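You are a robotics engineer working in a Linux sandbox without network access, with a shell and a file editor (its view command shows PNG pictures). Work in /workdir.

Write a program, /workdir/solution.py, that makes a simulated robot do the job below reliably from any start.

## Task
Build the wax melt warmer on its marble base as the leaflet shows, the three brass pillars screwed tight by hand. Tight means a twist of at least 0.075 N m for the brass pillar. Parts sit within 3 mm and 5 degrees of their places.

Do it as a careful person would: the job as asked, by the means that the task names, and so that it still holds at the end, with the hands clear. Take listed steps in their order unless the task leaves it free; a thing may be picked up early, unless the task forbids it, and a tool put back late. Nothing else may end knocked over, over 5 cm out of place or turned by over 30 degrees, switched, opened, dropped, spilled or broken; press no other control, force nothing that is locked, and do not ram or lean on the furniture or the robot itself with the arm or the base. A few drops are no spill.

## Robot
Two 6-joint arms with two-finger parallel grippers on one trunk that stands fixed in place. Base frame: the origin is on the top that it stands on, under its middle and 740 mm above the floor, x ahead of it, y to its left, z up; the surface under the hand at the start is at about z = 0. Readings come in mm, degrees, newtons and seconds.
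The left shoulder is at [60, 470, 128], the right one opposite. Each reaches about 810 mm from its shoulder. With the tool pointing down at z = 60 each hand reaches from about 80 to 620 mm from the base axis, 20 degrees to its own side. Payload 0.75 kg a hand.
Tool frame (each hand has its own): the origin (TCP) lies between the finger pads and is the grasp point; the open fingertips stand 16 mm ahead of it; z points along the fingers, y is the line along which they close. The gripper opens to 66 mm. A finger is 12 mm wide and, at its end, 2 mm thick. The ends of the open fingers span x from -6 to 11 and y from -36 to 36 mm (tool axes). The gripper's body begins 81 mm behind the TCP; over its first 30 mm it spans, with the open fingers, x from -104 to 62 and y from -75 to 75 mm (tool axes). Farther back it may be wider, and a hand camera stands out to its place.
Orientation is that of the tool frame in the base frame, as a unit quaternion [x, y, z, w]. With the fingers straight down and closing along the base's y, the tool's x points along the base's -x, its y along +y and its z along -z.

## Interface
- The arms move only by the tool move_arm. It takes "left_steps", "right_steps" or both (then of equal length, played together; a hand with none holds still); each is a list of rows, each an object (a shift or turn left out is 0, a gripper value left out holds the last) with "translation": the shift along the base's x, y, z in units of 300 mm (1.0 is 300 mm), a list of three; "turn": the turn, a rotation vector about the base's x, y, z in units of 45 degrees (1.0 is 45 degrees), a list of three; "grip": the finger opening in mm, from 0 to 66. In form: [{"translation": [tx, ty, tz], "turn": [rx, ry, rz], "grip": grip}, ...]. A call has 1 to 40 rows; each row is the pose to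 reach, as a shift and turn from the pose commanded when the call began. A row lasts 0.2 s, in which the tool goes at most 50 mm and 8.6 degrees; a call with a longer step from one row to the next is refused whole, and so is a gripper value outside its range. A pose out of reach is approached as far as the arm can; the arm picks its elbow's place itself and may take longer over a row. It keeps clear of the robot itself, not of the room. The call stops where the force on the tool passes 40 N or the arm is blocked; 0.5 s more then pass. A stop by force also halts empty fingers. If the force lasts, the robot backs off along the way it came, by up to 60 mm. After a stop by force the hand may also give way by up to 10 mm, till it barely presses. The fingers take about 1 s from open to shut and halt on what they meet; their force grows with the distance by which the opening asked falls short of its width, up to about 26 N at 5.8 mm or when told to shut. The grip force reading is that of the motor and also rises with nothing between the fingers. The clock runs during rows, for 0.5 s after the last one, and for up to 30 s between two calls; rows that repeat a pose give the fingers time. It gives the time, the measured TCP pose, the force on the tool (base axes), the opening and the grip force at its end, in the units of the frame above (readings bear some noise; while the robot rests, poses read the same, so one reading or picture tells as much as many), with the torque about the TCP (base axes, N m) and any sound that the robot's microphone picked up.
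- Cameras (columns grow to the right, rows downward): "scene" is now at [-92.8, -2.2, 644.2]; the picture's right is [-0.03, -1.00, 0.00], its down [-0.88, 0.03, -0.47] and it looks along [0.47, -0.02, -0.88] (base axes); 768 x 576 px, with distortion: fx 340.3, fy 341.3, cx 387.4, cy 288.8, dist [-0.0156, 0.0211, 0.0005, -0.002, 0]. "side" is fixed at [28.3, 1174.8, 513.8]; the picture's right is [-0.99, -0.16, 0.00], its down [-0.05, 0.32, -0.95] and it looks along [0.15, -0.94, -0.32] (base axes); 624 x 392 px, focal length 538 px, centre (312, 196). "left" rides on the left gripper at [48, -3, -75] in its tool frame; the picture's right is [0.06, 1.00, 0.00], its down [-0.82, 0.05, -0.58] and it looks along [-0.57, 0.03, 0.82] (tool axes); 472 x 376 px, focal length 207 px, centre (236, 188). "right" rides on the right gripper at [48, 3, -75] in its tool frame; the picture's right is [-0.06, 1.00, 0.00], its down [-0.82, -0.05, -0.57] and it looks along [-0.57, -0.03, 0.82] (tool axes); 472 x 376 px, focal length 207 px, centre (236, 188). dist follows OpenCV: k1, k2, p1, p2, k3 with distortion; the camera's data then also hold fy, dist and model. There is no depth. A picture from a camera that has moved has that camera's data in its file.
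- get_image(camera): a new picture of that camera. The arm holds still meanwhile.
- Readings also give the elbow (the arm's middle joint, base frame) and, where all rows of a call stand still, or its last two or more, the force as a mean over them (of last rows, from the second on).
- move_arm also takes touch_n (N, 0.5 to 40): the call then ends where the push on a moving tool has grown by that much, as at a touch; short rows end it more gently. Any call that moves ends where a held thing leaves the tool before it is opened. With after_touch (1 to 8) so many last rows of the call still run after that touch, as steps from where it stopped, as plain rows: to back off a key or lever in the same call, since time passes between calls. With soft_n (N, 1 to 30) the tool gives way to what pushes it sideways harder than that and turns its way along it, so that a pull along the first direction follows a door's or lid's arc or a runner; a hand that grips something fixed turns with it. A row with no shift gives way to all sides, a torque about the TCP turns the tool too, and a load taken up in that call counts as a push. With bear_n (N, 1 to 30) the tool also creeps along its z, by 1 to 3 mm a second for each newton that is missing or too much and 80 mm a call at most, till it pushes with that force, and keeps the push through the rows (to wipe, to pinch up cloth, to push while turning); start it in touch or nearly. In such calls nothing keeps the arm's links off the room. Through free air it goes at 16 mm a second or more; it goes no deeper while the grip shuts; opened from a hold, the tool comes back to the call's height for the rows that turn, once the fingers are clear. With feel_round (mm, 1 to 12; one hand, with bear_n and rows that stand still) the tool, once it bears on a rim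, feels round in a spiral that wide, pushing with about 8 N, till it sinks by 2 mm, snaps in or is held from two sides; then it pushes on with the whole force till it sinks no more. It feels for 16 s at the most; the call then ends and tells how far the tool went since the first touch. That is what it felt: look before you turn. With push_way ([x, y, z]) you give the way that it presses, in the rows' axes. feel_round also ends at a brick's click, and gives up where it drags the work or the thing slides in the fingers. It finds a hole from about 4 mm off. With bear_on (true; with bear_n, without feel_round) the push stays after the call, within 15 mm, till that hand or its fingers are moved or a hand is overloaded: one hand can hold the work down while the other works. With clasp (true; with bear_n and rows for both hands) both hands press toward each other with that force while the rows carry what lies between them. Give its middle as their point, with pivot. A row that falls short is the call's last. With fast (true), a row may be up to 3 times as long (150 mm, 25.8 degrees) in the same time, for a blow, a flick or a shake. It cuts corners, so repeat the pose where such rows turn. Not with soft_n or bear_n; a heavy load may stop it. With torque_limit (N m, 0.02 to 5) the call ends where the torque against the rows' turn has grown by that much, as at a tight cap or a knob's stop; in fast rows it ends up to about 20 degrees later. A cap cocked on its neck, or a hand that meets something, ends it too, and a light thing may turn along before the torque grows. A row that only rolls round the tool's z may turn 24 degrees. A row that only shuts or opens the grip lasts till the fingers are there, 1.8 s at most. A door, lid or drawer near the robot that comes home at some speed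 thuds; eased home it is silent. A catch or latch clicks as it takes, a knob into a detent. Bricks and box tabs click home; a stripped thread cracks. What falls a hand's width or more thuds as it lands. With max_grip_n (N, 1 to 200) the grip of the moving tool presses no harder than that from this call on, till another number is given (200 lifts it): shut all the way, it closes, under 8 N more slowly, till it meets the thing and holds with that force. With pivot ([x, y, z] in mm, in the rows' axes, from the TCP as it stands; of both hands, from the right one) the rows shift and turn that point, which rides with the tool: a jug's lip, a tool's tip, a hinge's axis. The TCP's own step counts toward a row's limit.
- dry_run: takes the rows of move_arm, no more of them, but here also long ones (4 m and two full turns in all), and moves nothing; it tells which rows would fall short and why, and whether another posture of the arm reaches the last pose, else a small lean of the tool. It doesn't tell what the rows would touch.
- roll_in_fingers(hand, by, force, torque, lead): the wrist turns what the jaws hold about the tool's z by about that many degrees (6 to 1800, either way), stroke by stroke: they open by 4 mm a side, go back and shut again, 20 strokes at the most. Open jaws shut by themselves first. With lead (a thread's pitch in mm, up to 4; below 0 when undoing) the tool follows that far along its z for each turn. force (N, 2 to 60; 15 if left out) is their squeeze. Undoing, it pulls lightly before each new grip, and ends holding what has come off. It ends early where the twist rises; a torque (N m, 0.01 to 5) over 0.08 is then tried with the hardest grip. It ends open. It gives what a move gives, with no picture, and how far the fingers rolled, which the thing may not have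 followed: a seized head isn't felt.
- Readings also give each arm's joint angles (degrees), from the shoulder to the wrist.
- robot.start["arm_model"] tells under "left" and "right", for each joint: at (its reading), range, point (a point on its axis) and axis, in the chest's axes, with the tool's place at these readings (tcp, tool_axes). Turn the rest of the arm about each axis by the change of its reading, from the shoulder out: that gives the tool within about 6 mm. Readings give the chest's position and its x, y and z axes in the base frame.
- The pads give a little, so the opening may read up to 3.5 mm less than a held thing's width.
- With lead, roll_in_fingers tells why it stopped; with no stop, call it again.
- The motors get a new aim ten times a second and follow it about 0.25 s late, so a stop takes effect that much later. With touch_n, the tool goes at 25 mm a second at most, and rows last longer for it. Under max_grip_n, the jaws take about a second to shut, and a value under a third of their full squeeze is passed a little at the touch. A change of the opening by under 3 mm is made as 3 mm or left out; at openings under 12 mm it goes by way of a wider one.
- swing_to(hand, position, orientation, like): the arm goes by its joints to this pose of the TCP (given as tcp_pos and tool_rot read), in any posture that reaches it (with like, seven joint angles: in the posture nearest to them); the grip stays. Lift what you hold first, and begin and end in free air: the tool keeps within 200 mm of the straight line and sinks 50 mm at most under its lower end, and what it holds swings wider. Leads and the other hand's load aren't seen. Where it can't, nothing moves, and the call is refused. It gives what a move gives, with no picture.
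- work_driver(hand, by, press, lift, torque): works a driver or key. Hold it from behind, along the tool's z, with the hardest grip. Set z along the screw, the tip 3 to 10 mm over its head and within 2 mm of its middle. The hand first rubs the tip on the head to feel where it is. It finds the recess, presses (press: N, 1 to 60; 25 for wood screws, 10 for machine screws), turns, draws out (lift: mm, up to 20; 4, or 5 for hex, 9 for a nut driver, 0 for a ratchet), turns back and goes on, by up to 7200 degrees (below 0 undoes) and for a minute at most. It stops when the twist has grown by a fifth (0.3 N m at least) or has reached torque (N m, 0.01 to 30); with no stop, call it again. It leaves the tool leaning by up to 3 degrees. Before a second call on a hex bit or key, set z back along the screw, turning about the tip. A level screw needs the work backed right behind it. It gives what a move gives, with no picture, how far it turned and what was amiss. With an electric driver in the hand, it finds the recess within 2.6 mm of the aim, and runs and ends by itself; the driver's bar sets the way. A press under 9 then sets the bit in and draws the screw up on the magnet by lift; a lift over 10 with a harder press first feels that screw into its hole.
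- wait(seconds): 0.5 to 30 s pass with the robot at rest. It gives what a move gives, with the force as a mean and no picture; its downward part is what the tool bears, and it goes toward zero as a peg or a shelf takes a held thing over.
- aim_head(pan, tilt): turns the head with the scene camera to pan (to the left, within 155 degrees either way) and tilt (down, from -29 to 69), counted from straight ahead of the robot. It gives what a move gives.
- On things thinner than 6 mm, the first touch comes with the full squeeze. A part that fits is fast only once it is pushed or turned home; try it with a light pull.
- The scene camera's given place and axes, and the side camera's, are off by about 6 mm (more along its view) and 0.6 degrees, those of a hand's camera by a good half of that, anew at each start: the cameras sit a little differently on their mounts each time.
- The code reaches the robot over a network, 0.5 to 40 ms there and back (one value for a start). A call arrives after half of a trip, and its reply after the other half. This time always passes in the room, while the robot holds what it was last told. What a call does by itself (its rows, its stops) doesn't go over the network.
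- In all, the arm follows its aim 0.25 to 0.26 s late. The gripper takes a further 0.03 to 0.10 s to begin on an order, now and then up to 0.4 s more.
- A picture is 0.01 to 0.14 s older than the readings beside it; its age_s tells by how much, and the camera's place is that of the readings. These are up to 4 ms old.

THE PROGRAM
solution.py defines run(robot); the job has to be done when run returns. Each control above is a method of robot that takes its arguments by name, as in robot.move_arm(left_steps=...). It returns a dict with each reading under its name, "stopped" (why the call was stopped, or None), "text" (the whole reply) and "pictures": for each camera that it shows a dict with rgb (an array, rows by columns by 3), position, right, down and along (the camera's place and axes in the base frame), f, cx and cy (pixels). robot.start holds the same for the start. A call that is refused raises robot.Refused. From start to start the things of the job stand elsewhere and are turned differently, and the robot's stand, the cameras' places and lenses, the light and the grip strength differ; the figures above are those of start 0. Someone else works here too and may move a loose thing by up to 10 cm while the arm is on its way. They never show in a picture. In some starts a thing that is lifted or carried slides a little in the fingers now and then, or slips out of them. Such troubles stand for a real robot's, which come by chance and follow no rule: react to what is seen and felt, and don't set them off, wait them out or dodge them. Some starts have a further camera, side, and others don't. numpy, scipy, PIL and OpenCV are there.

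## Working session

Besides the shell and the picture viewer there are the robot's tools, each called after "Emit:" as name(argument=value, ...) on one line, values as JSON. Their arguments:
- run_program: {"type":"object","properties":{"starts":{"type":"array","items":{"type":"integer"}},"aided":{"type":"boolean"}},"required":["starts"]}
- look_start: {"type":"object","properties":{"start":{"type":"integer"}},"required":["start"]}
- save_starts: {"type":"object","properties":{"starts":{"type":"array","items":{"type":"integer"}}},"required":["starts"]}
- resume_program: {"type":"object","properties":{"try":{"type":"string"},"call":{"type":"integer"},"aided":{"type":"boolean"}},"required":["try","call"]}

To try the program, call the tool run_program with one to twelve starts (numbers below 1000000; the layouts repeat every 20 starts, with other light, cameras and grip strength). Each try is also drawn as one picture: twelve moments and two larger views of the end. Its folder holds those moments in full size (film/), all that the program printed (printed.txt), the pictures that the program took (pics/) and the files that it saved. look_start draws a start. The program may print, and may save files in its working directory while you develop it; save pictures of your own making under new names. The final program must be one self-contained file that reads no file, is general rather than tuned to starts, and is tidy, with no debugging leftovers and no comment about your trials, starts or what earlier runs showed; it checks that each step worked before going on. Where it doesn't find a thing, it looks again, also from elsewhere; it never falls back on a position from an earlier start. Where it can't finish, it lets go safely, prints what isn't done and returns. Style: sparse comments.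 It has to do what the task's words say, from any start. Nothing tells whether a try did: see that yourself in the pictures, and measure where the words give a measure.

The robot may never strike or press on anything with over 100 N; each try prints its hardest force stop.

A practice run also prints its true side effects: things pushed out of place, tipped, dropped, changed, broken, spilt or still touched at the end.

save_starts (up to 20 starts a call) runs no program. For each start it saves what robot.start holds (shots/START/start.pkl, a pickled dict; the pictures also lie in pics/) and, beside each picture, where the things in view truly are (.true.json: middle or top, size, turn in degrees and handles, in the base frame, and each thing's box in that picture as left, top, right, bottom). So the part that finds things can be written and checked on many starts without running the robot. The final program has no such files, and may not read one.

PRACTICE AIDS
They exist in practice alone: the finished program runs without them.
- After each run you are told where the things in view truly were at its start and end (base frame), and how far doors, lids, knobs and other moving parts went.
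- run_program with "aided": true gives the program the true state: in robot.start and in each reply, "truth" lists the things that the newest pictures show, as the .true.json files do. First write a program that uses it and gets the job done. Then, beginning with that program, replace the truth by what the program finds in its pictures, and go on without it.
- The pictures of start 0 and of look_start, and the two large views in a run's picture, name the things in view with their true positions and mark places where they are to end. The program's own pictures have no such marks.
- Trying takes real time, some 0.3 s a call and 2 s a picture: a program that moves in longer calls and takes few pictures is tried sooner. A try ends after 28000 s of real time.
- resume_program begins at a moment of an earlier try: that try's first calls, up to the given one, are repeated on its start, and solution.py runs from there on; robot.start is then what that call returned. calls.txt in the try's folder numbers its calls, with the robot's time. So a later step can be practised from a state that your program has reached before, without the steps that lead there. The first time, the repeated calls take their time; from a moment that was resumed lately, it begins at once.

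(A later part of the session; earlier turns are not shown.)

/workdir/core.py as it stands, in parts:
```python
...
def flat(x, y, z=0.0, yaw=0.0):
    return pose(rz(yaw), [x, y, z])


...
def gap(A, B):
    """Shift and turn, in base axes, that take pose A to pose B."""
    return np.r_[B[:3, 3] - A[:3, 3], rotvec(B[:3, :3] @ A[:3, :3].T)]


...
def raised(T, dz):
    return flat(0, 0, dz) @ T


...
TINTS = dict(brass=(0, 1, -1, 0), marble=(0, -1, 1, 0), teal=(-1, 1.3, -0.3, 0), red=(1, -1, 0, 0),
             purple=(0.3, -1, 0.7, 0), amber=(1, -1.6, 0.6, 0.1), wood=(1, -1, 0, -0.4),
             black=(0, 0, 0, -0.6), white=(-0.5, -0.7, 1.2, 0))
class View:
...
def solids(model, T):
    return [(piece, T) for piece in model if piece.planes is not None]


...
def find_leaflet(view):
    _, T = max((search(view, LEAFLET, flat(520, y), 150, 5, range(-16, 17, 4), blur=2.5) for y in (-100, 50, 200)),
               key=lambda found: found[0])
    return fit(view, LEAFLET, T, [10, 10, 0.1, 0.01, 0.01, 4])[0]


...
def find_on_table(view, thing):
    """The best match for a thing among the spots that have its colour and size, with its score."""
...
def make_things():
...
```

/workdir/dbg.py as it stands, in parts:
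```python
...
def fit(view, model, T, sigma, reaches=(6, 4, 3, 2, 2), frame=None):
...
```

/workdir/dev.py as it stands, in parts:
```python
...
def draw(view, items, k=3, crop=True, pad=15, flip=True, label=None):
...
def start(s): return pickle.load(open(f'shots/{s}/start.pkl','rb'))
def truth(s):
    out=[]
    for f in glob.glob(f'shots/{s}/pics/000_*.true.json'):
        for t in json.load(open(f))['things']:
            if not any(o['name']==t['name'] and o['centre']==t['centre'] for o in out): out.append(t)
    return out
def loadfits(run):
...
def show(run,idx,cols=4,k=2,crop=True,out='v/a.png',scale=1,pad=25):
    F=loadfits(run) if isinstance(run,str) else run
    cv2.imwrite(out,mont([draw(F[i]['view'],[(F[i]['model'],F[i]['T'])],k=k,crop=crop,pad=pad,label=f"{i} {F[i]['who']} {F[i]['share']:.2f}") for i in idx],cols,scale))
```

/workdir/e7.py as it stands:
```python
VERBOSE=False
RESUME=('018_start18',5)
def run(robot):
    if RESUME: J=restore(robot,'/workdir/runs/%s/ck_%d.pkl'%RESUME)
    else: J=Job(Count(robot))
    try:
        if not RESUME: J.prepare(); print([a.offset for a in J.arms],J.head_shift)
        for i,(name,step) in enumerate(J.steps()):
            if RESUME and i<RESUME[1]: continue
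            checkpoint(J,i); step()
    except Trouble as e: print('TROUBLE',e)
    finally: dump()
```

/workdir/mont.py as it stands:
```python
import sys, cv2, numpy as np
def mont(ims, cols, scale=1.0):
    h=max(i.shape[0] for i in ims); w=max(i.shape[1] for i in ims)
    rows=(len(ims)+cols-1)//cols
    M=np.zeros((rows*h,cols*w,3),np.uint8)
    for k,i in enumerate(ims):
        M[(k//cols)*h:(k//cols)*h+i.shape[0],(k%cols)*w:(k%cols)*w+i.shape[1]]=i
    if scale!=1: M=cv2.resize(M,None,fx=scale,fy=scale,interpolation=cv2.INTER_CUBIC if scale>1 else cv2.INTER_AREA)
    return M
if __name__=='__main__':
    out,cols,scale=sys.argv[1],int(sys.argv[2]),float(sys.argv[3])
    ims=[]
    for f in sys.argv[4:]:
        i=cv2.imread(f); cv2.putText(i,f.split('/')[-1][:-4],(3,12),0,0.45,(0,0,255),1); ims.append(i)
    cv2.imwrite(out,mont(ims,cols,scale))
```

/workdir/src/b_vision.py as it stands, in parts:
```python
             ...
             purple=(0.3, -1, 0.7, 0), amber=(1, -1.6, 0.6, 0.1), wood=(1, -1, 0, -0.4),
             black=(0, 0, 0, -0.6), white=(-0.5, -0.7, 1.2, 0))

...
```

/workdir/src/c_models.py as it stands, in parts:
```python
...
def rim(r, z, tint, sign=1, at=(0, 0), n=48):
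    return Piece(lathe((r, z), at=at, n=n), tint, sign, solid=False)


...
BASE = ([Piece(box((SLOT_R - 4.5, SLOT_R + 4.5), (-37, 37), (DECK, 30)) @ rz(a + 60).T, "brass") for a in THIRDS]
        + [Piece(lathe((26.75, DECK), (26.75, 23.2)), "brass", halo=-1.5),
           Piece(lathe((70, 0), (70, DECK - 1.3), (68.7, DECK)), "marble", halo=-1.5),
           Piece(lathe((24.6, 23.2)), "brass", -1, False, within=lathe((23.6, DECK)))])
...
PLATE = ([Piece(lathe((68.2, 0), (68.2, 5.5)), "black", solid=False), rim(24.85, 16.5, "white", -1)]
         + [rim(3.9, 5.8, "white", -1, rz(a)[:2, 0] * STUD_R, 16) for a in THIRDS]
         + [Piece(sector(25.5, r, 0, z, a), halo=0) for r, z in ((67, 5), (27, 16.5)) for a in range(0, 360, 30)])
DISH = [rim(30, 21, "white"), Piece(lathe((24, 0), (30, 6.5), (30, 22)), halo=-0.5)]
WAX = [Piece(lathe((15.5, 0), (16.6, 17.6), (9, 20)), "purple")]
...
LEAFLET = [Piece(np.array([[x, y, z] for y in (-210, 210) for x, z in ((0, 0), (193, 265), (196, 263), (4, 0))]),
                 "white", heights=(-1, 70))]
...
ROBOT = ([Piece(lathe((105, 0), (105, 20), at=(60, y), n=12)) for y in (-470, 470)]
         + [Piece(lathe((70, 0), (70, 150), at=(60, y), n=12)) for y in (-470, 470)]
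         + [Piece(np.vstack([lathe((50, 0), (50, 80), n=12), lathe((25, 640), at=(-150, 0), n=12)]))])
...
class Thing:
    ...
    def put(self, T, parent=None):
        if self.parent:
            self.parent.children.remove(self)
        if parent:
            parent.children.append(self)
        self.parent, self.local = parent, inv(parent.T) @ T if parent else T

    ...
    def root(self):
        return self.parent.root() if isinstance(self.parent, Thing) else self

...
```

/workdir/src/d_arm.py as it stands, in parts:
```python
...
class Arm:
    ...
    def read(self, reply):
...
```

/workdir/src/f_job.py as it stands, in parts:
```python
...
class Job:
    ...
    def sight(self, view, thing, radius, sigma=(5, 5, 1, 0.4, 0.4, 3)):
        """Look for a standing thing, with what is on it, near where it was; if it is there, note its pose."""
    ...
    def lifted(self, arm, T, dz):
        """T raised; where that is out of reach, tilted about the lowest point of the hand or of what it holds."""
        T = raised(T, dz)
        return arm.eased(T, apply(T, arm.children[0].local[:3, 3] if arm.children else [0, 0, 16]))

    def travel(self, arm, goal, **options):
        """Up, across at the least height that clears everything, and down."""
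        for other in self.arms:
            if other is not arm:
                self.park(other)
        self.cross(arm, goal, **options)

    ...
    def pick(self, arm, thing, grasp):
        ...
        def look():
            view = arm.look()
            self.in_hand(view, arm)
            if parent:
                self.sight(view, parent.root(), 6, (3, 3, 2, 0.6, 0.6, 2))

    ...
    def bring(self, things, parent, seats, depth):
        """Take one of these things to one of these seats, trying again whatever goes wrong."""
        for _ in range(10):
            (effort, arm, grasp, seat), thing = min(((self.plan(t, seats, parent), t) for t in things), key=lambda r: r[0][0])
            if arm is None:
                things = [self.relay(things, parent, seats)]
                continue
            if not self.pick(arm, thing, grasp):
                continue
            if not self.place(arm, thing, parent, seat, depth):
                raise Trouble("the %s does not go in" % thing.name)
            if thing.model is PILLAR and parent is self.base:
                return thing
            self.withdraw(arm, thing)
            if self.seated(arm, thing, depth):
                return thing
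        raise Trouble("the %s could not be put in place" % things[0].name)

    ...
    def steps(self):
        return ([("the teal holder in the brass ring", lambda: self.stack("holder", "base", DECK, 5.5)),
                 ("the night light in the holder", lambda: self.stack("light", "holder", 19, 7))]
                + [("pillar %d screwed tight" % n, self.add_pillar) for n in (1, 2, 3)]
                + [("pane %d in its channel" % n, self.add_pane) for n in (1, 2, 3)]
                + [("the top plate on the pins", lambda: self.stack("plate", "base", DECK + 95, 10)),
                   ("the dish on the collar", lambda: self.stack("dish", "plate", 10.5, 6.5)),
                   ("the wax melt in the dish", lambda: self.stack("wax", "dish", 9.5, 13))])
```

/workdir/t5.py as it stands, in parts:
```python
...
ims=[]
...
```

View /workdir/runs/019_start18/film.png

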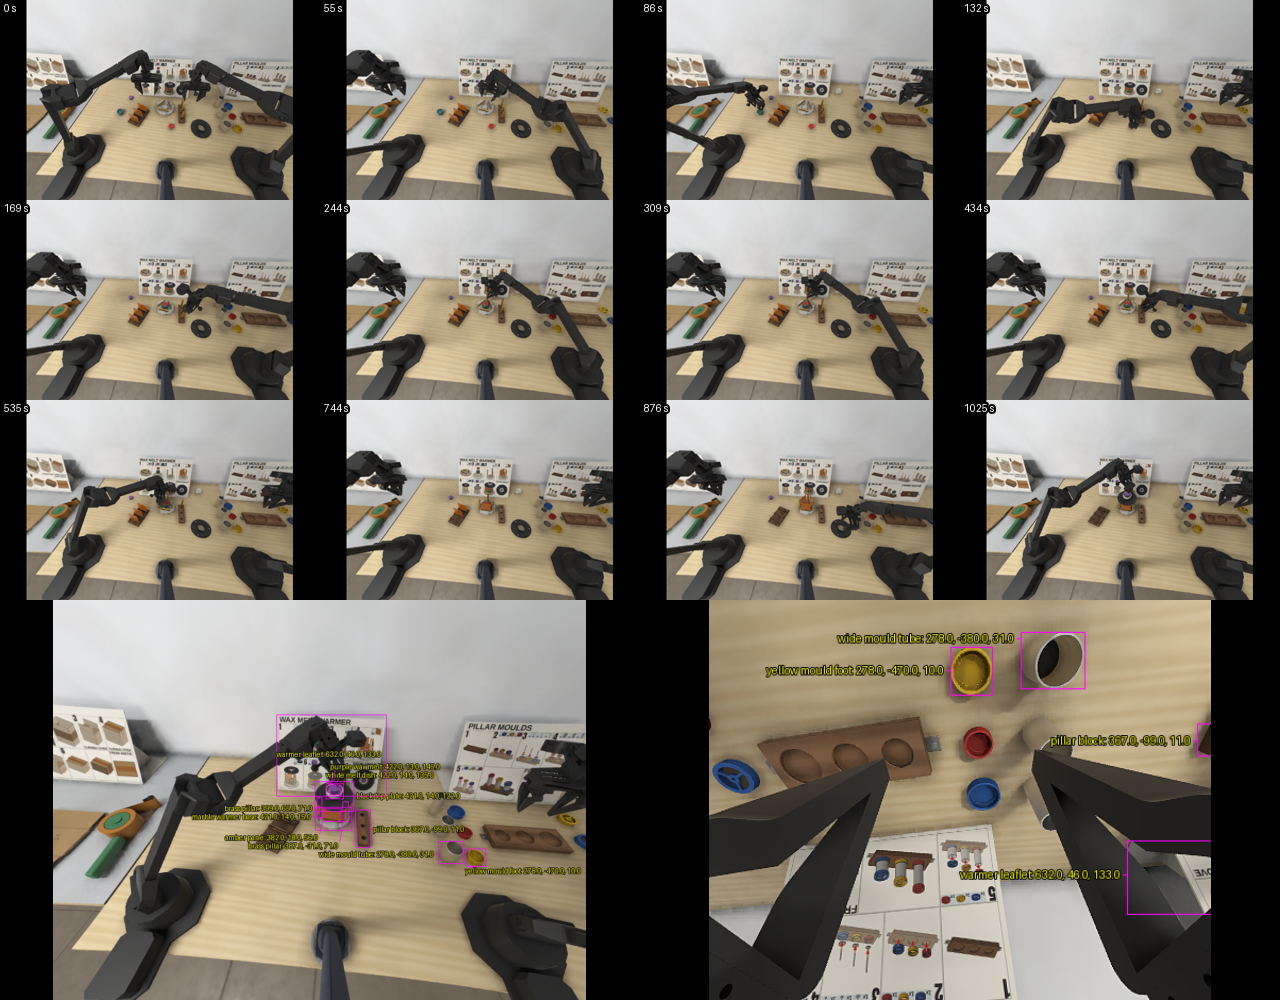

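```bash
cd /workdir && python - <<'E'
from dev import *
F=loadfits('019_start18')
for i in range(32,len(F)): print(i,F[i]['who'],F[i]['name'],'%.2f %d'%(F[i]['share'],F[i]['count']),gap(F[i]['T0'],F[i]['T']))
show(F,[35,37,41,46,48,50,55,57,59],cols=3,k=1.2,crop=False,out='v/b.png')
E
```

```text
32 sight top plate 0.98 240 [-0.28 -0.12 -2.02 -0.38  0.1  -0.91]
33 in_hand top plate 0.95 259 [ 0.21  0.44  0.62 -0.13 -0.06  0.43]
34 in_hand top plate 0.93 253 [-0.04 -0.15  0.12  0.12 -0.04  0.49]
35 sight marble base 1.00 45 [-0.03  2.73 -1.01 -0.09  0.17 -1.54]
36 in_hand top plate 0.89 242 [-0.02 -0.01 -0.    0.03 -0.06  0.28]
37 sight marble base 1.00 43 [-3.72  1.88 -1.26  0.02  0.1  -3.36]
38 in_hand top plate 0.84 228 [-0.44 -0.7  -0.01 -2.83  1.87  0.15]
39 sight marble base 0.97 37 [-3.3   0.25 -0.96  0.08  0.03 -2.47]
40 sight marble base 0.85 243 [ 0.54  0.21 -1.47 -0.34 -0.21 -0.88]
41 sight top plate 0.85 208 [ 0.02  0.01  0.03 -0.04  0.06  0.25]
42 sight melt dish 1.00 115 [ 0.86 -1.73  0.93 -0.18 -0.05  0.  ]
43 sight melt dish 1.00 108 [-0.2   0.13  0.82 -0.19 -0.07  0.  ]
44 in_hand melt dish 0.88 111 [ 0.    0.15  0.77 -0.16 -0.27 -0.01]
45 in_hand melt dish 0.65 81 [ 0.44  0.28 -0.31  0.3  -0.38 -0.  ]
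46 sight marble base 0.80 150 [-0.51 -0.87 -1.61 -0.77  0.14  0.32]
47 in_hand melt dish 0.67 82 [ 0.19  0.42 -0.45  0.28 -0.25 -0.  ]
48 sight marble base 0.73 109 [ 1.11 -0.35 -1.31  0.19 -0.45 -0.11]
49 sight marble base 0.52 139 [-0.64 -1.71 -1.41 -0.51 -0.02  0.03]
50 sight melt dish 0.28 30 [ 0.81  0.33  1.01 -0.58  0.43 -0.  ]
51 sight wax melt 0.94 67 [-0.74 -0.64  0.64  0.   -0.   -0.  ]
52 sight wax melt 0.93 65 [-0.07 -0.23  0.82  0.    0.01 -0.  ]
53 in_hand wax melt 0.83 72 [-1.11  0.63  2.15  0.15  0.34 -0.01]
54 in_hand wax melt 0.69 60 [-0.08  0.14  0.06  0.35  0.22  0.  ]
55 sight marble base 0.66 144 [-0.55  1.43 -2.71  0.05 -0.12  0.22]
56 in_hand wax melt 0.77 67 [-0.06 -0.08 -0.38 -0.07 -0.03  0.01]
57 sight marble base 0.65 137 [-0.49  0.23 -2.74  0.09 -0.13 -0.09]
58 sight marble base 0.54 167 [ 0.66 -0.28 -2.61  0.09 -0.21  0.02]
59 sight wax melt 0.83 38 [ 1.85 -1.01  4.7  -0.17  0.11 -0.  ]
```

View /workdir/v/b.png

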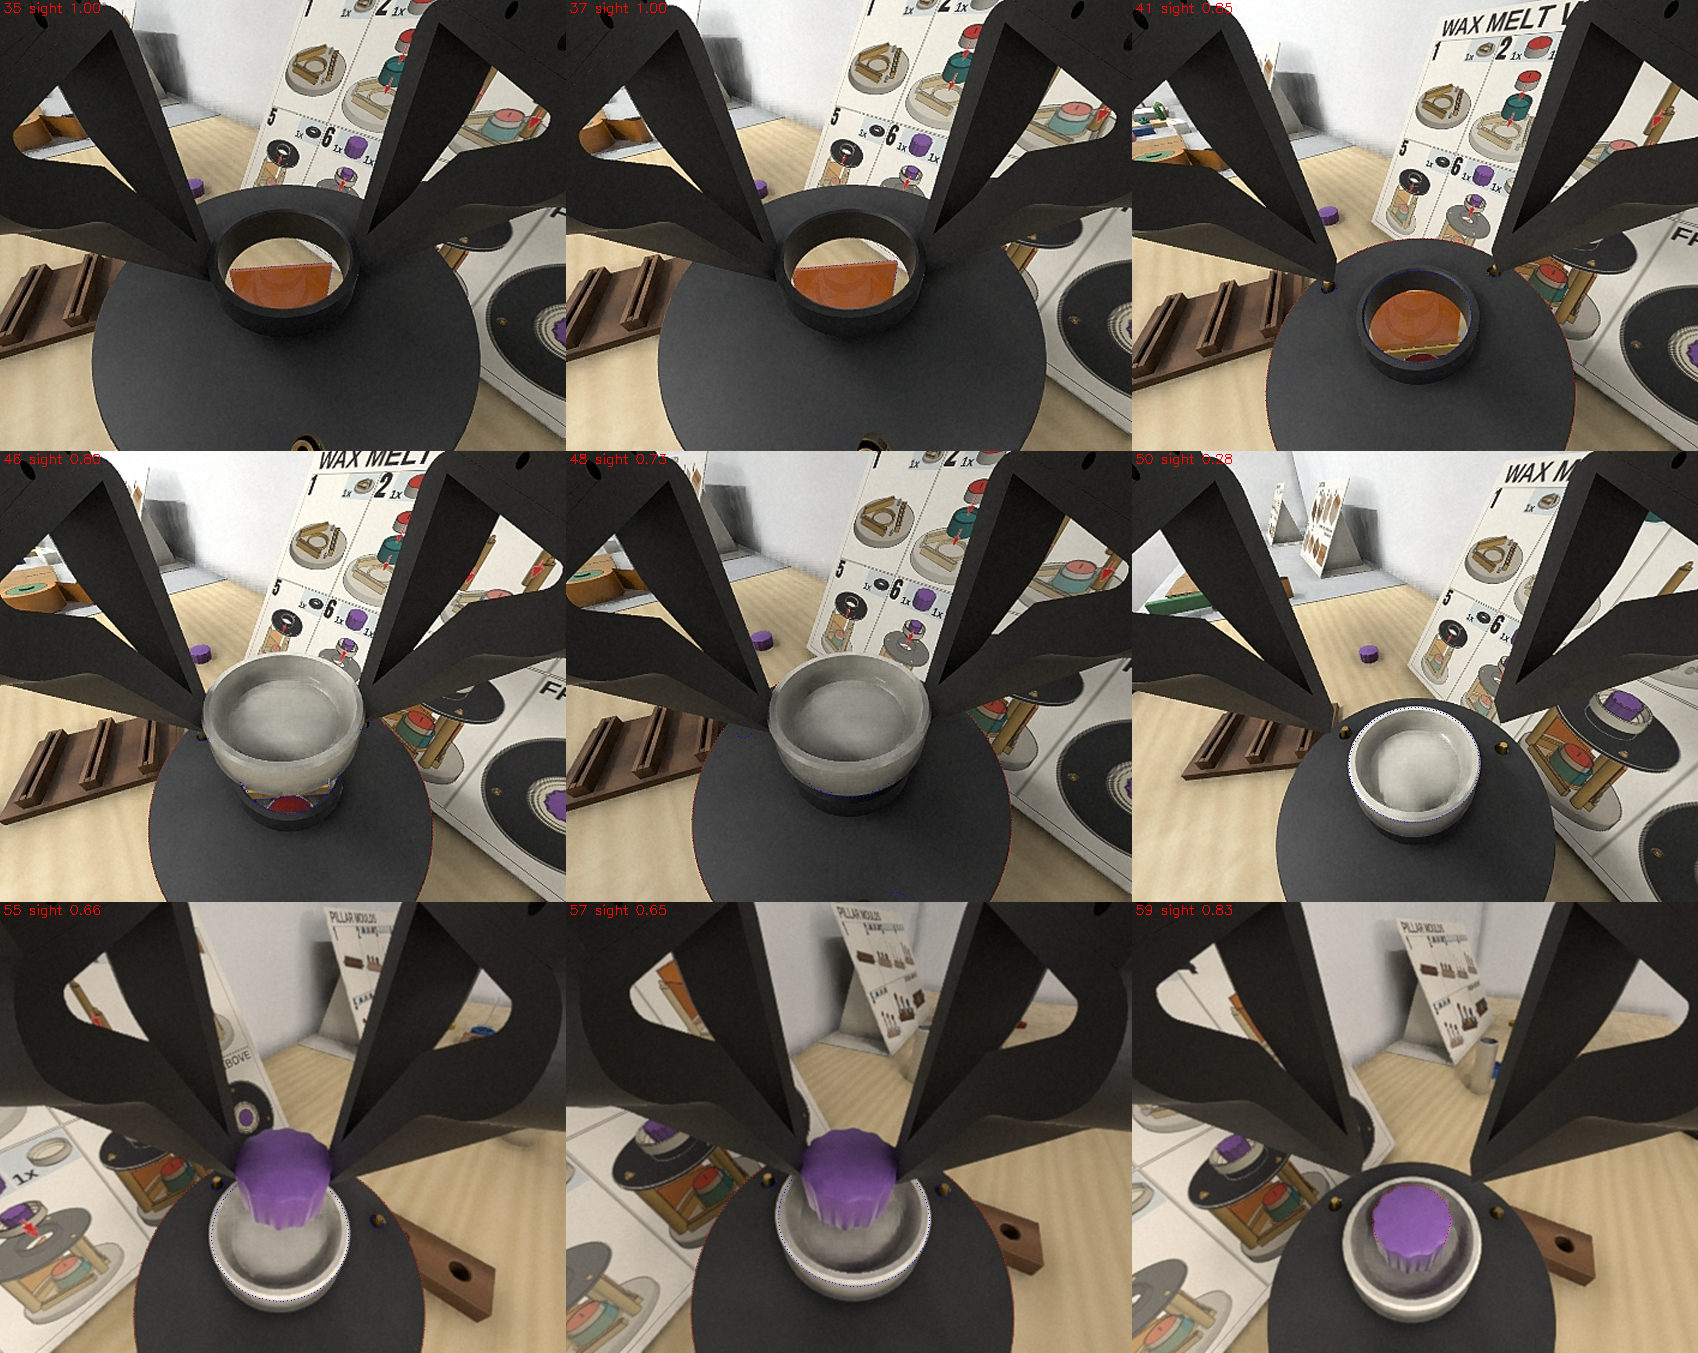

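```bash
cd /workdir && python - <<'E'
p='src/b_vision.py'; s=open(p).read()
s=s.replace('''black=(0, 0, 0, -0.6), white=(-0.5, -0.7, 1.2, 0))''','''black=(0, 0, 0, -0.6), white=(-0.5, -0.7, 1.2, 0), china=(-0.5, -0.7, 1.2, 0.3))''')
open(p,'w').write(s)
p='src/c_models.py'; s=open(p).read()
s=s.replace('DISH = [rim(30, 21, "white")','DISH = [rim(30, 22, "china")')
open(p,'w').write(s)
p='src/f_job.py'; s=open(p).read()
s=s.replace('"plate", 10.5, 6.5','"plate", 11, 6').replace('"dish", 9.5, 13','"dish", 11, 12')
s=s.replace('''            if parent:
                self.sight(view, parent.root(), 6, (3, 3, 2, 0.6, 0.6, 2))
''','''            if parent and thing.model is PLATE:
                self.sight(view, parent.root(), 0, (0.3, 0.3, 0.5, 0.1, 0.1, 0.1))
            elif parent:
                self.sight(view, parent.root(), 6, (3, 3, 2, 0.6, 0.6, 2))
''')
s=s.replace('''            if not self.pick(arm, thing, grasp):
''','''            if thing.model is PLATE and parent:
                self.travel(arm, self.lifted(arm, parent.T @ seat @ grasp, 35))
                self.sight(arm.look(), parent, 12)
            if not self.pick(arm, thing, grasp):
''')
open(p,'w').write(s)
E
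./build.sh /dev/null; cat > t14.py <<'E'
from dev import *
F=loadfits('019_start18'); ims=[]
for i in (42,43,44,45,47,50):
    e=F[i]
    for tint in ('white','china'):
      for z in (21,22,23):
        m=[rim(30,z,tint),DISH[1]]
        T,sh,n=fit(e['view'],m,e['T0'] if i!=50 else raised(e['T0'],0.5),e['sigma'],frame=e['frame'])
        print(i,tint,z,'%.2f'%sh,gap(e['T0'],T))
    ims.append(draw(e['view'],[(m,T)],k=2))
cv2.imwrite('v/a.png',mont(ims,6))
E
python t14.py; cat t5.py; python t5.py | tail -25
sed -i "s/^RESUME=.*/RESUME=None/" e7.py; ./build.sh dbg.py e7.py
```

```text
42 white 21 1.00 [ 0.86 -1.73  0.93 -0.18 -0.05  0.  ]
42 white 22 0.99 [ 0.71 -1.77  0.26 -0.19  0.01  0.  ]
42 white 23 1.00 [ 0.59 -1.8  -0.44 -0.2   0.03 -0.  ]
42 china 21 0.99 [ 0.92 -1.7   0.79 -0.19 -0.03  0.  ]
42 china 22 0.98 [ 0.75 -1.74  0.12 -0.2   0.04  0.  ]
42 china 23 0.98 [ 0.64 -1.77 -0.58 -0.2   0.05 -0.  ]
43 white 21 1.00 [-0.2   0.13  0.82 -0.19 -0.07  0.  ]
43 white 22 1.00 [-0.38  0.09  0.15 -0.2  -0.04  0.  ]
43 white 23 1.00 [-0.56  0.04 -0.53 -0.21 -0.   -0.  ]
43 china 21 0.99 [-0.11  0.15  0.68 -0.19 -0.08  0.  ]
43 china 22 1.00 [-0.31  0.09  0.03 -0.2  -0.03  0.  ]
43 china 23 0.98 [-0.48  0.05 -0.66 -0.21 -0.    0.  ]
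44 white 21 0.88 [ 0.    0.15  0.77 -0.16 -0.27 -0.01]
44 white 22 0.88 [ 0.01  0.14 -0.23 -0.16 -0.27 -0.01]
44 white 23 0.88 [ 0.02  0.14 -1.23 -0.16 -0.27 -0.01]
44 china 21 0.88 [ 0.07  0.16  0.7  -0.18 -0.27 -0.  ]
44 china 22 0.88 [ 0.08  0.15 -0.3  -0.18 -0.28 -0.  ]
44 china 23 0.88 [ 0.09  0.15 -1.3  -0.18 -0.28 -0.  ]
45 white 21 0.65 [ 0.44  0.28 -0.31  0.3  -0.38 -0.  ]
45 white 22 0.65 [ 0.47  0.3  -1.31  0.31 -0.38 -0.  ]
45 white 23 0.66 [ 0.51  0.33 -2.31  0.32 -0.39 -0.  ]
45 china 21 0.79 [ 0.08  0.04 -0.09 -0.03 -0.07  0.  ]
45 china 22 0.79 [ 0.11  0.05 -1.09 -0.02 -0.08  0.  ]
45 china 23 0.79 [ 0.13  0.06 -2.09 -0.02 -0.08  0.  ]
47 white 21 0.67 [ 0.19  0.42 -0.45  0.28 -0.25 -0.  ]
47 white 22 0.66 [ 0.21  0.43 -1.46  0.29 -0.27 -0.  ]
47 white 23 0.66 [ 0.23  0.45 -2.47  0.31 -0.28 -0.  ]
47 china 21 0.85 [-0.23 -0.23  0.15 -0.38  0.14  0.  ]
47 china 22 0.85 [-0.22 -0.23 -0.85 -0.38  0.14  0.  ]
47 china 23 0.85 [-0.22 -0.24 -1.85 -0.37  0.13  0.  ]
50 white 21 0.26 [ 0.73  0.26  1.41 -0.48  0.49 -0.  ]
50 white 22 0.28 [ 0.67  0.14  1.01 -0.39  0.39 -0.  ]
50 white 23 0.26 [ 0.54  0.07  0.74 -0.15  0.37  0.  ]
50 china 21 1.00 [ 0.57 -0.12  2.56 -0.55  0.42 -0.  ]
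50 china 22 1.00 [ 0.55 -0.18  1.66 -0.56  0.43 -0.  ]
50 china 23 1.00 [ 0.52 -0.24  0.76 -0.57  0.43 -0.  ]
from dev import *
import sys
N=dict(base='marble warmer base',block='pillar block',stand='pane stand',holder='teal tealight holder',light='red night light',plate='black top plate',dish='white melt dish',wax='purple wax melt')
ims=[]
for s in range(20):
    st=start(s); v=View(st['pictures']['scene']); tr={t['name']:t for t in truth(s)}; t0=time.time()
    Lf=find_leaflet(v); v.solids=solids(LEAFLET,Lf)+solids(ROBOT,np.eye(4))
    out=[]
    for k,th in make_things().items():
        sc,T=find_on_table(v,th); t=tr.get(N[k]);
        if T is None: out.append(k+' NONE!!'); continue
        th.put(T); v.solids+=solids(th.assembly(),T)
        if k in('dish','light','wax'): ims.append(draw(v,[(th.model,T)],k=3,pad=10,flip=False,label=f'{s} {sc:.2f}'))
        if t is None: out.append(f'{k} ?{sc:.2f}'); continue
        d=np.linalg.norm(T[:2,3]-t['centre'][:2])
        dy=wrap(heading(T[:,0])-t['yaw']-(90 if th.period==120 else 0),th.period) if th.period else 0
        out.append(f'{k[:2]} {sc:.2f}'+('Y!!' if abs(dy)>6 else '')+('!!' if d>36 else ''))
    lt=tr.get('warmer leaflet')
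    print(s,' | '.join(o for o in out), (apply(Lf,[96,0,0])[:2]-lt['centre'][:2]).round() if lt else '',round(time.time()-t0))
cv2.imwrite('v/a.png',mont([i[:150,:150] for i in ims],12))
0 ba 0.52 | st 0.43 | bl 0.65 | pl 0.32Y!! | ho 0.64 | li 0.78 | di 0.53 | wa 0.67 [9. 6.] 5
1 ba 0.46 | st 0.48 | bl 0.55 | pl 0.69 | ho 0.59 | li 0.79 | di 0.59 | wa 0.67  6
2 ba 0.46 | st 0.49 | block ?0.60 | pl 0.57 | ho 0.64 | li 0.76 | di 0.57 | wa 0.65  5
3 ba 0.46 | st 0.55 | bl 0.59 | pl 0.67 | ho 0.58 | li 0.77 | di 0.58 | wa 0.65 [ 1. -6.] 4
4 ba 0.48 | st 0.47 | bl 0.58 | pl 0.64 | ho 0.56 | li 0.78 | di 0.62 | wa 0.67  9
5 ba 0.52 | st 0.49 | bl 0.57 | pl 0.68 | ho 0.59 | li 0.74 | di 0.57 | wa 0.65 [ 4. -3.] 6
6 ba 0.54 | st 0.49 | bl 0.50 | pl 0.69 | ho 0.60 | li 0.78 | di 0.20 | wa 0.67 [7. 4.] 7
7 ba 0.53 | st 0.48 | bl 0.45 | pl 0.71 | ho 0.61 | li 0.75 | di 0.63 | wa 0.66 [-17.  -2.] 8
8 ba 0.48 | st 0.45 | bl 0.56 | pl 0.63 | ho 0.58 | li 0.74 | di 0.52 | wa 0.64  8
9 ba 0.50 | st 0.37 | bl 0.56 | pl 0.69 | ho 0.60 | li 0.78 | di 0.40!! | wa 0.66 [-2. -9.] 7
10 ba 0.52 | st 0.48 | bl 0.51 | pl 0.66 | ho 0.58 | li 0.76 | di 0.56 | wa 0.65  9
11 ba 0.51 | st 0.52 | bl 0.61 | pl 0.69 | ho 0.53 | li 0.79 | di 0.58 | wa 0.66  8
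12 ba 0.46 | st 0.52 | bl 0.62 | pl 0.68 | ho 0.72 | li 0.75 | di 0.57 | wa 0.66  7
13 ba 0.49 | st 0.49 | block ?0.67 | pl 0.65 | ho 0.58 | li 0.78 | di 0.59 | wa 0.65 [-24.   6.] 6
14 ba 0.50 | st 0.51 | block ?0.63 | pl 0.64 | ho 0.69 | li 0.78 | di 0.61 | wa 0.66  5
15 ba 0.55 | st 0.49 | block ?0.61 | pl 0.67 | ho 0.58 | li 0.76 | di 0.58 | wa 0.66  5
16 ba 0.44 | st 0.45 | bl 0.66 | pl 0.66 | ho 0.59 | li 0.74 | di 0.57 | wa 0.64  6
17 ba 0.48 | st 0.56 | bl 0.55 | pl 0.65 | ho 0.56 | li 0.75 | di 0.55 | wa 0.65 [1. 8.] 6
18 ba 0.45 | st 0.50 | bl 0.60 | pl 0.68 | ho 0.56 | li 0.77 | di 0.38!! | wa 0.66  6
19 ba 0.47 | st 0.54 | bl 0.56 | pl 0.66 | ho 0.70 | li 0.77 | di 0.53 | wa 0.65  6
```

```bash
cd /workdir && cat > t15.py <<'E'
from dev import *
ims=[]
for s in (6,9,18,0,8):
    st=start(s); t={t['name']:t for t in truth(s)}['white melt dish']
    for w in (0,0.15,0.3):
        TINTS['china']=(-0.5,-0.7,1.2,w)
        v=View(st['pictures']['scene']); v.solids=solids(LEAFLET,find_leaflet(v))+solids(ROBOT,np.eye(4))
        th=make_things()
        sc,T=find_on_table(v,th['base']); v.solids+=solids(BASE,T)
        sc,T=find_on_table(v,th['dish']); print(s,w,'%.2f'%sc,T[:2,3]-t['centre'][:2])
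    ims.append(draw(v,[(DISH,flat(*t['centre'][:2]))],k=4,pad=20,flip=False))
cv2.imwrite('v/a.png',mont(ims,5))
E
python t15.py
```

```text
6 0 0.19 [ 0.82 -0.6 ]
6 0.15 0.20 [-0.17 -0.11]
6 0.3 0.20 [-0.56 -0.54]
9 0 0.28 [  11.98 -225.62]
9 0.15 0.33 [  15.88 -203.62]
9 0.3 0.40 [  15.52 -203.58]
18 0 0.30 [ -67.53 -258.6 ]
18 0.15 0.33 [ -68.04 -258.71]
18 0.3 0.38 [ -65.82 -237.3 ]
0 0 0.45 [11.27 -6.49]
0 0.15 0.49 [ 8.31 -4.15]
0 0.3 0.53 [ 8.13 -3.89]
8 0 0.42 [-11.16   5.26]
8 0.15 0.48 [-12.66   6.22]
8 0.3 0.52 [-12.4    6.11]
```

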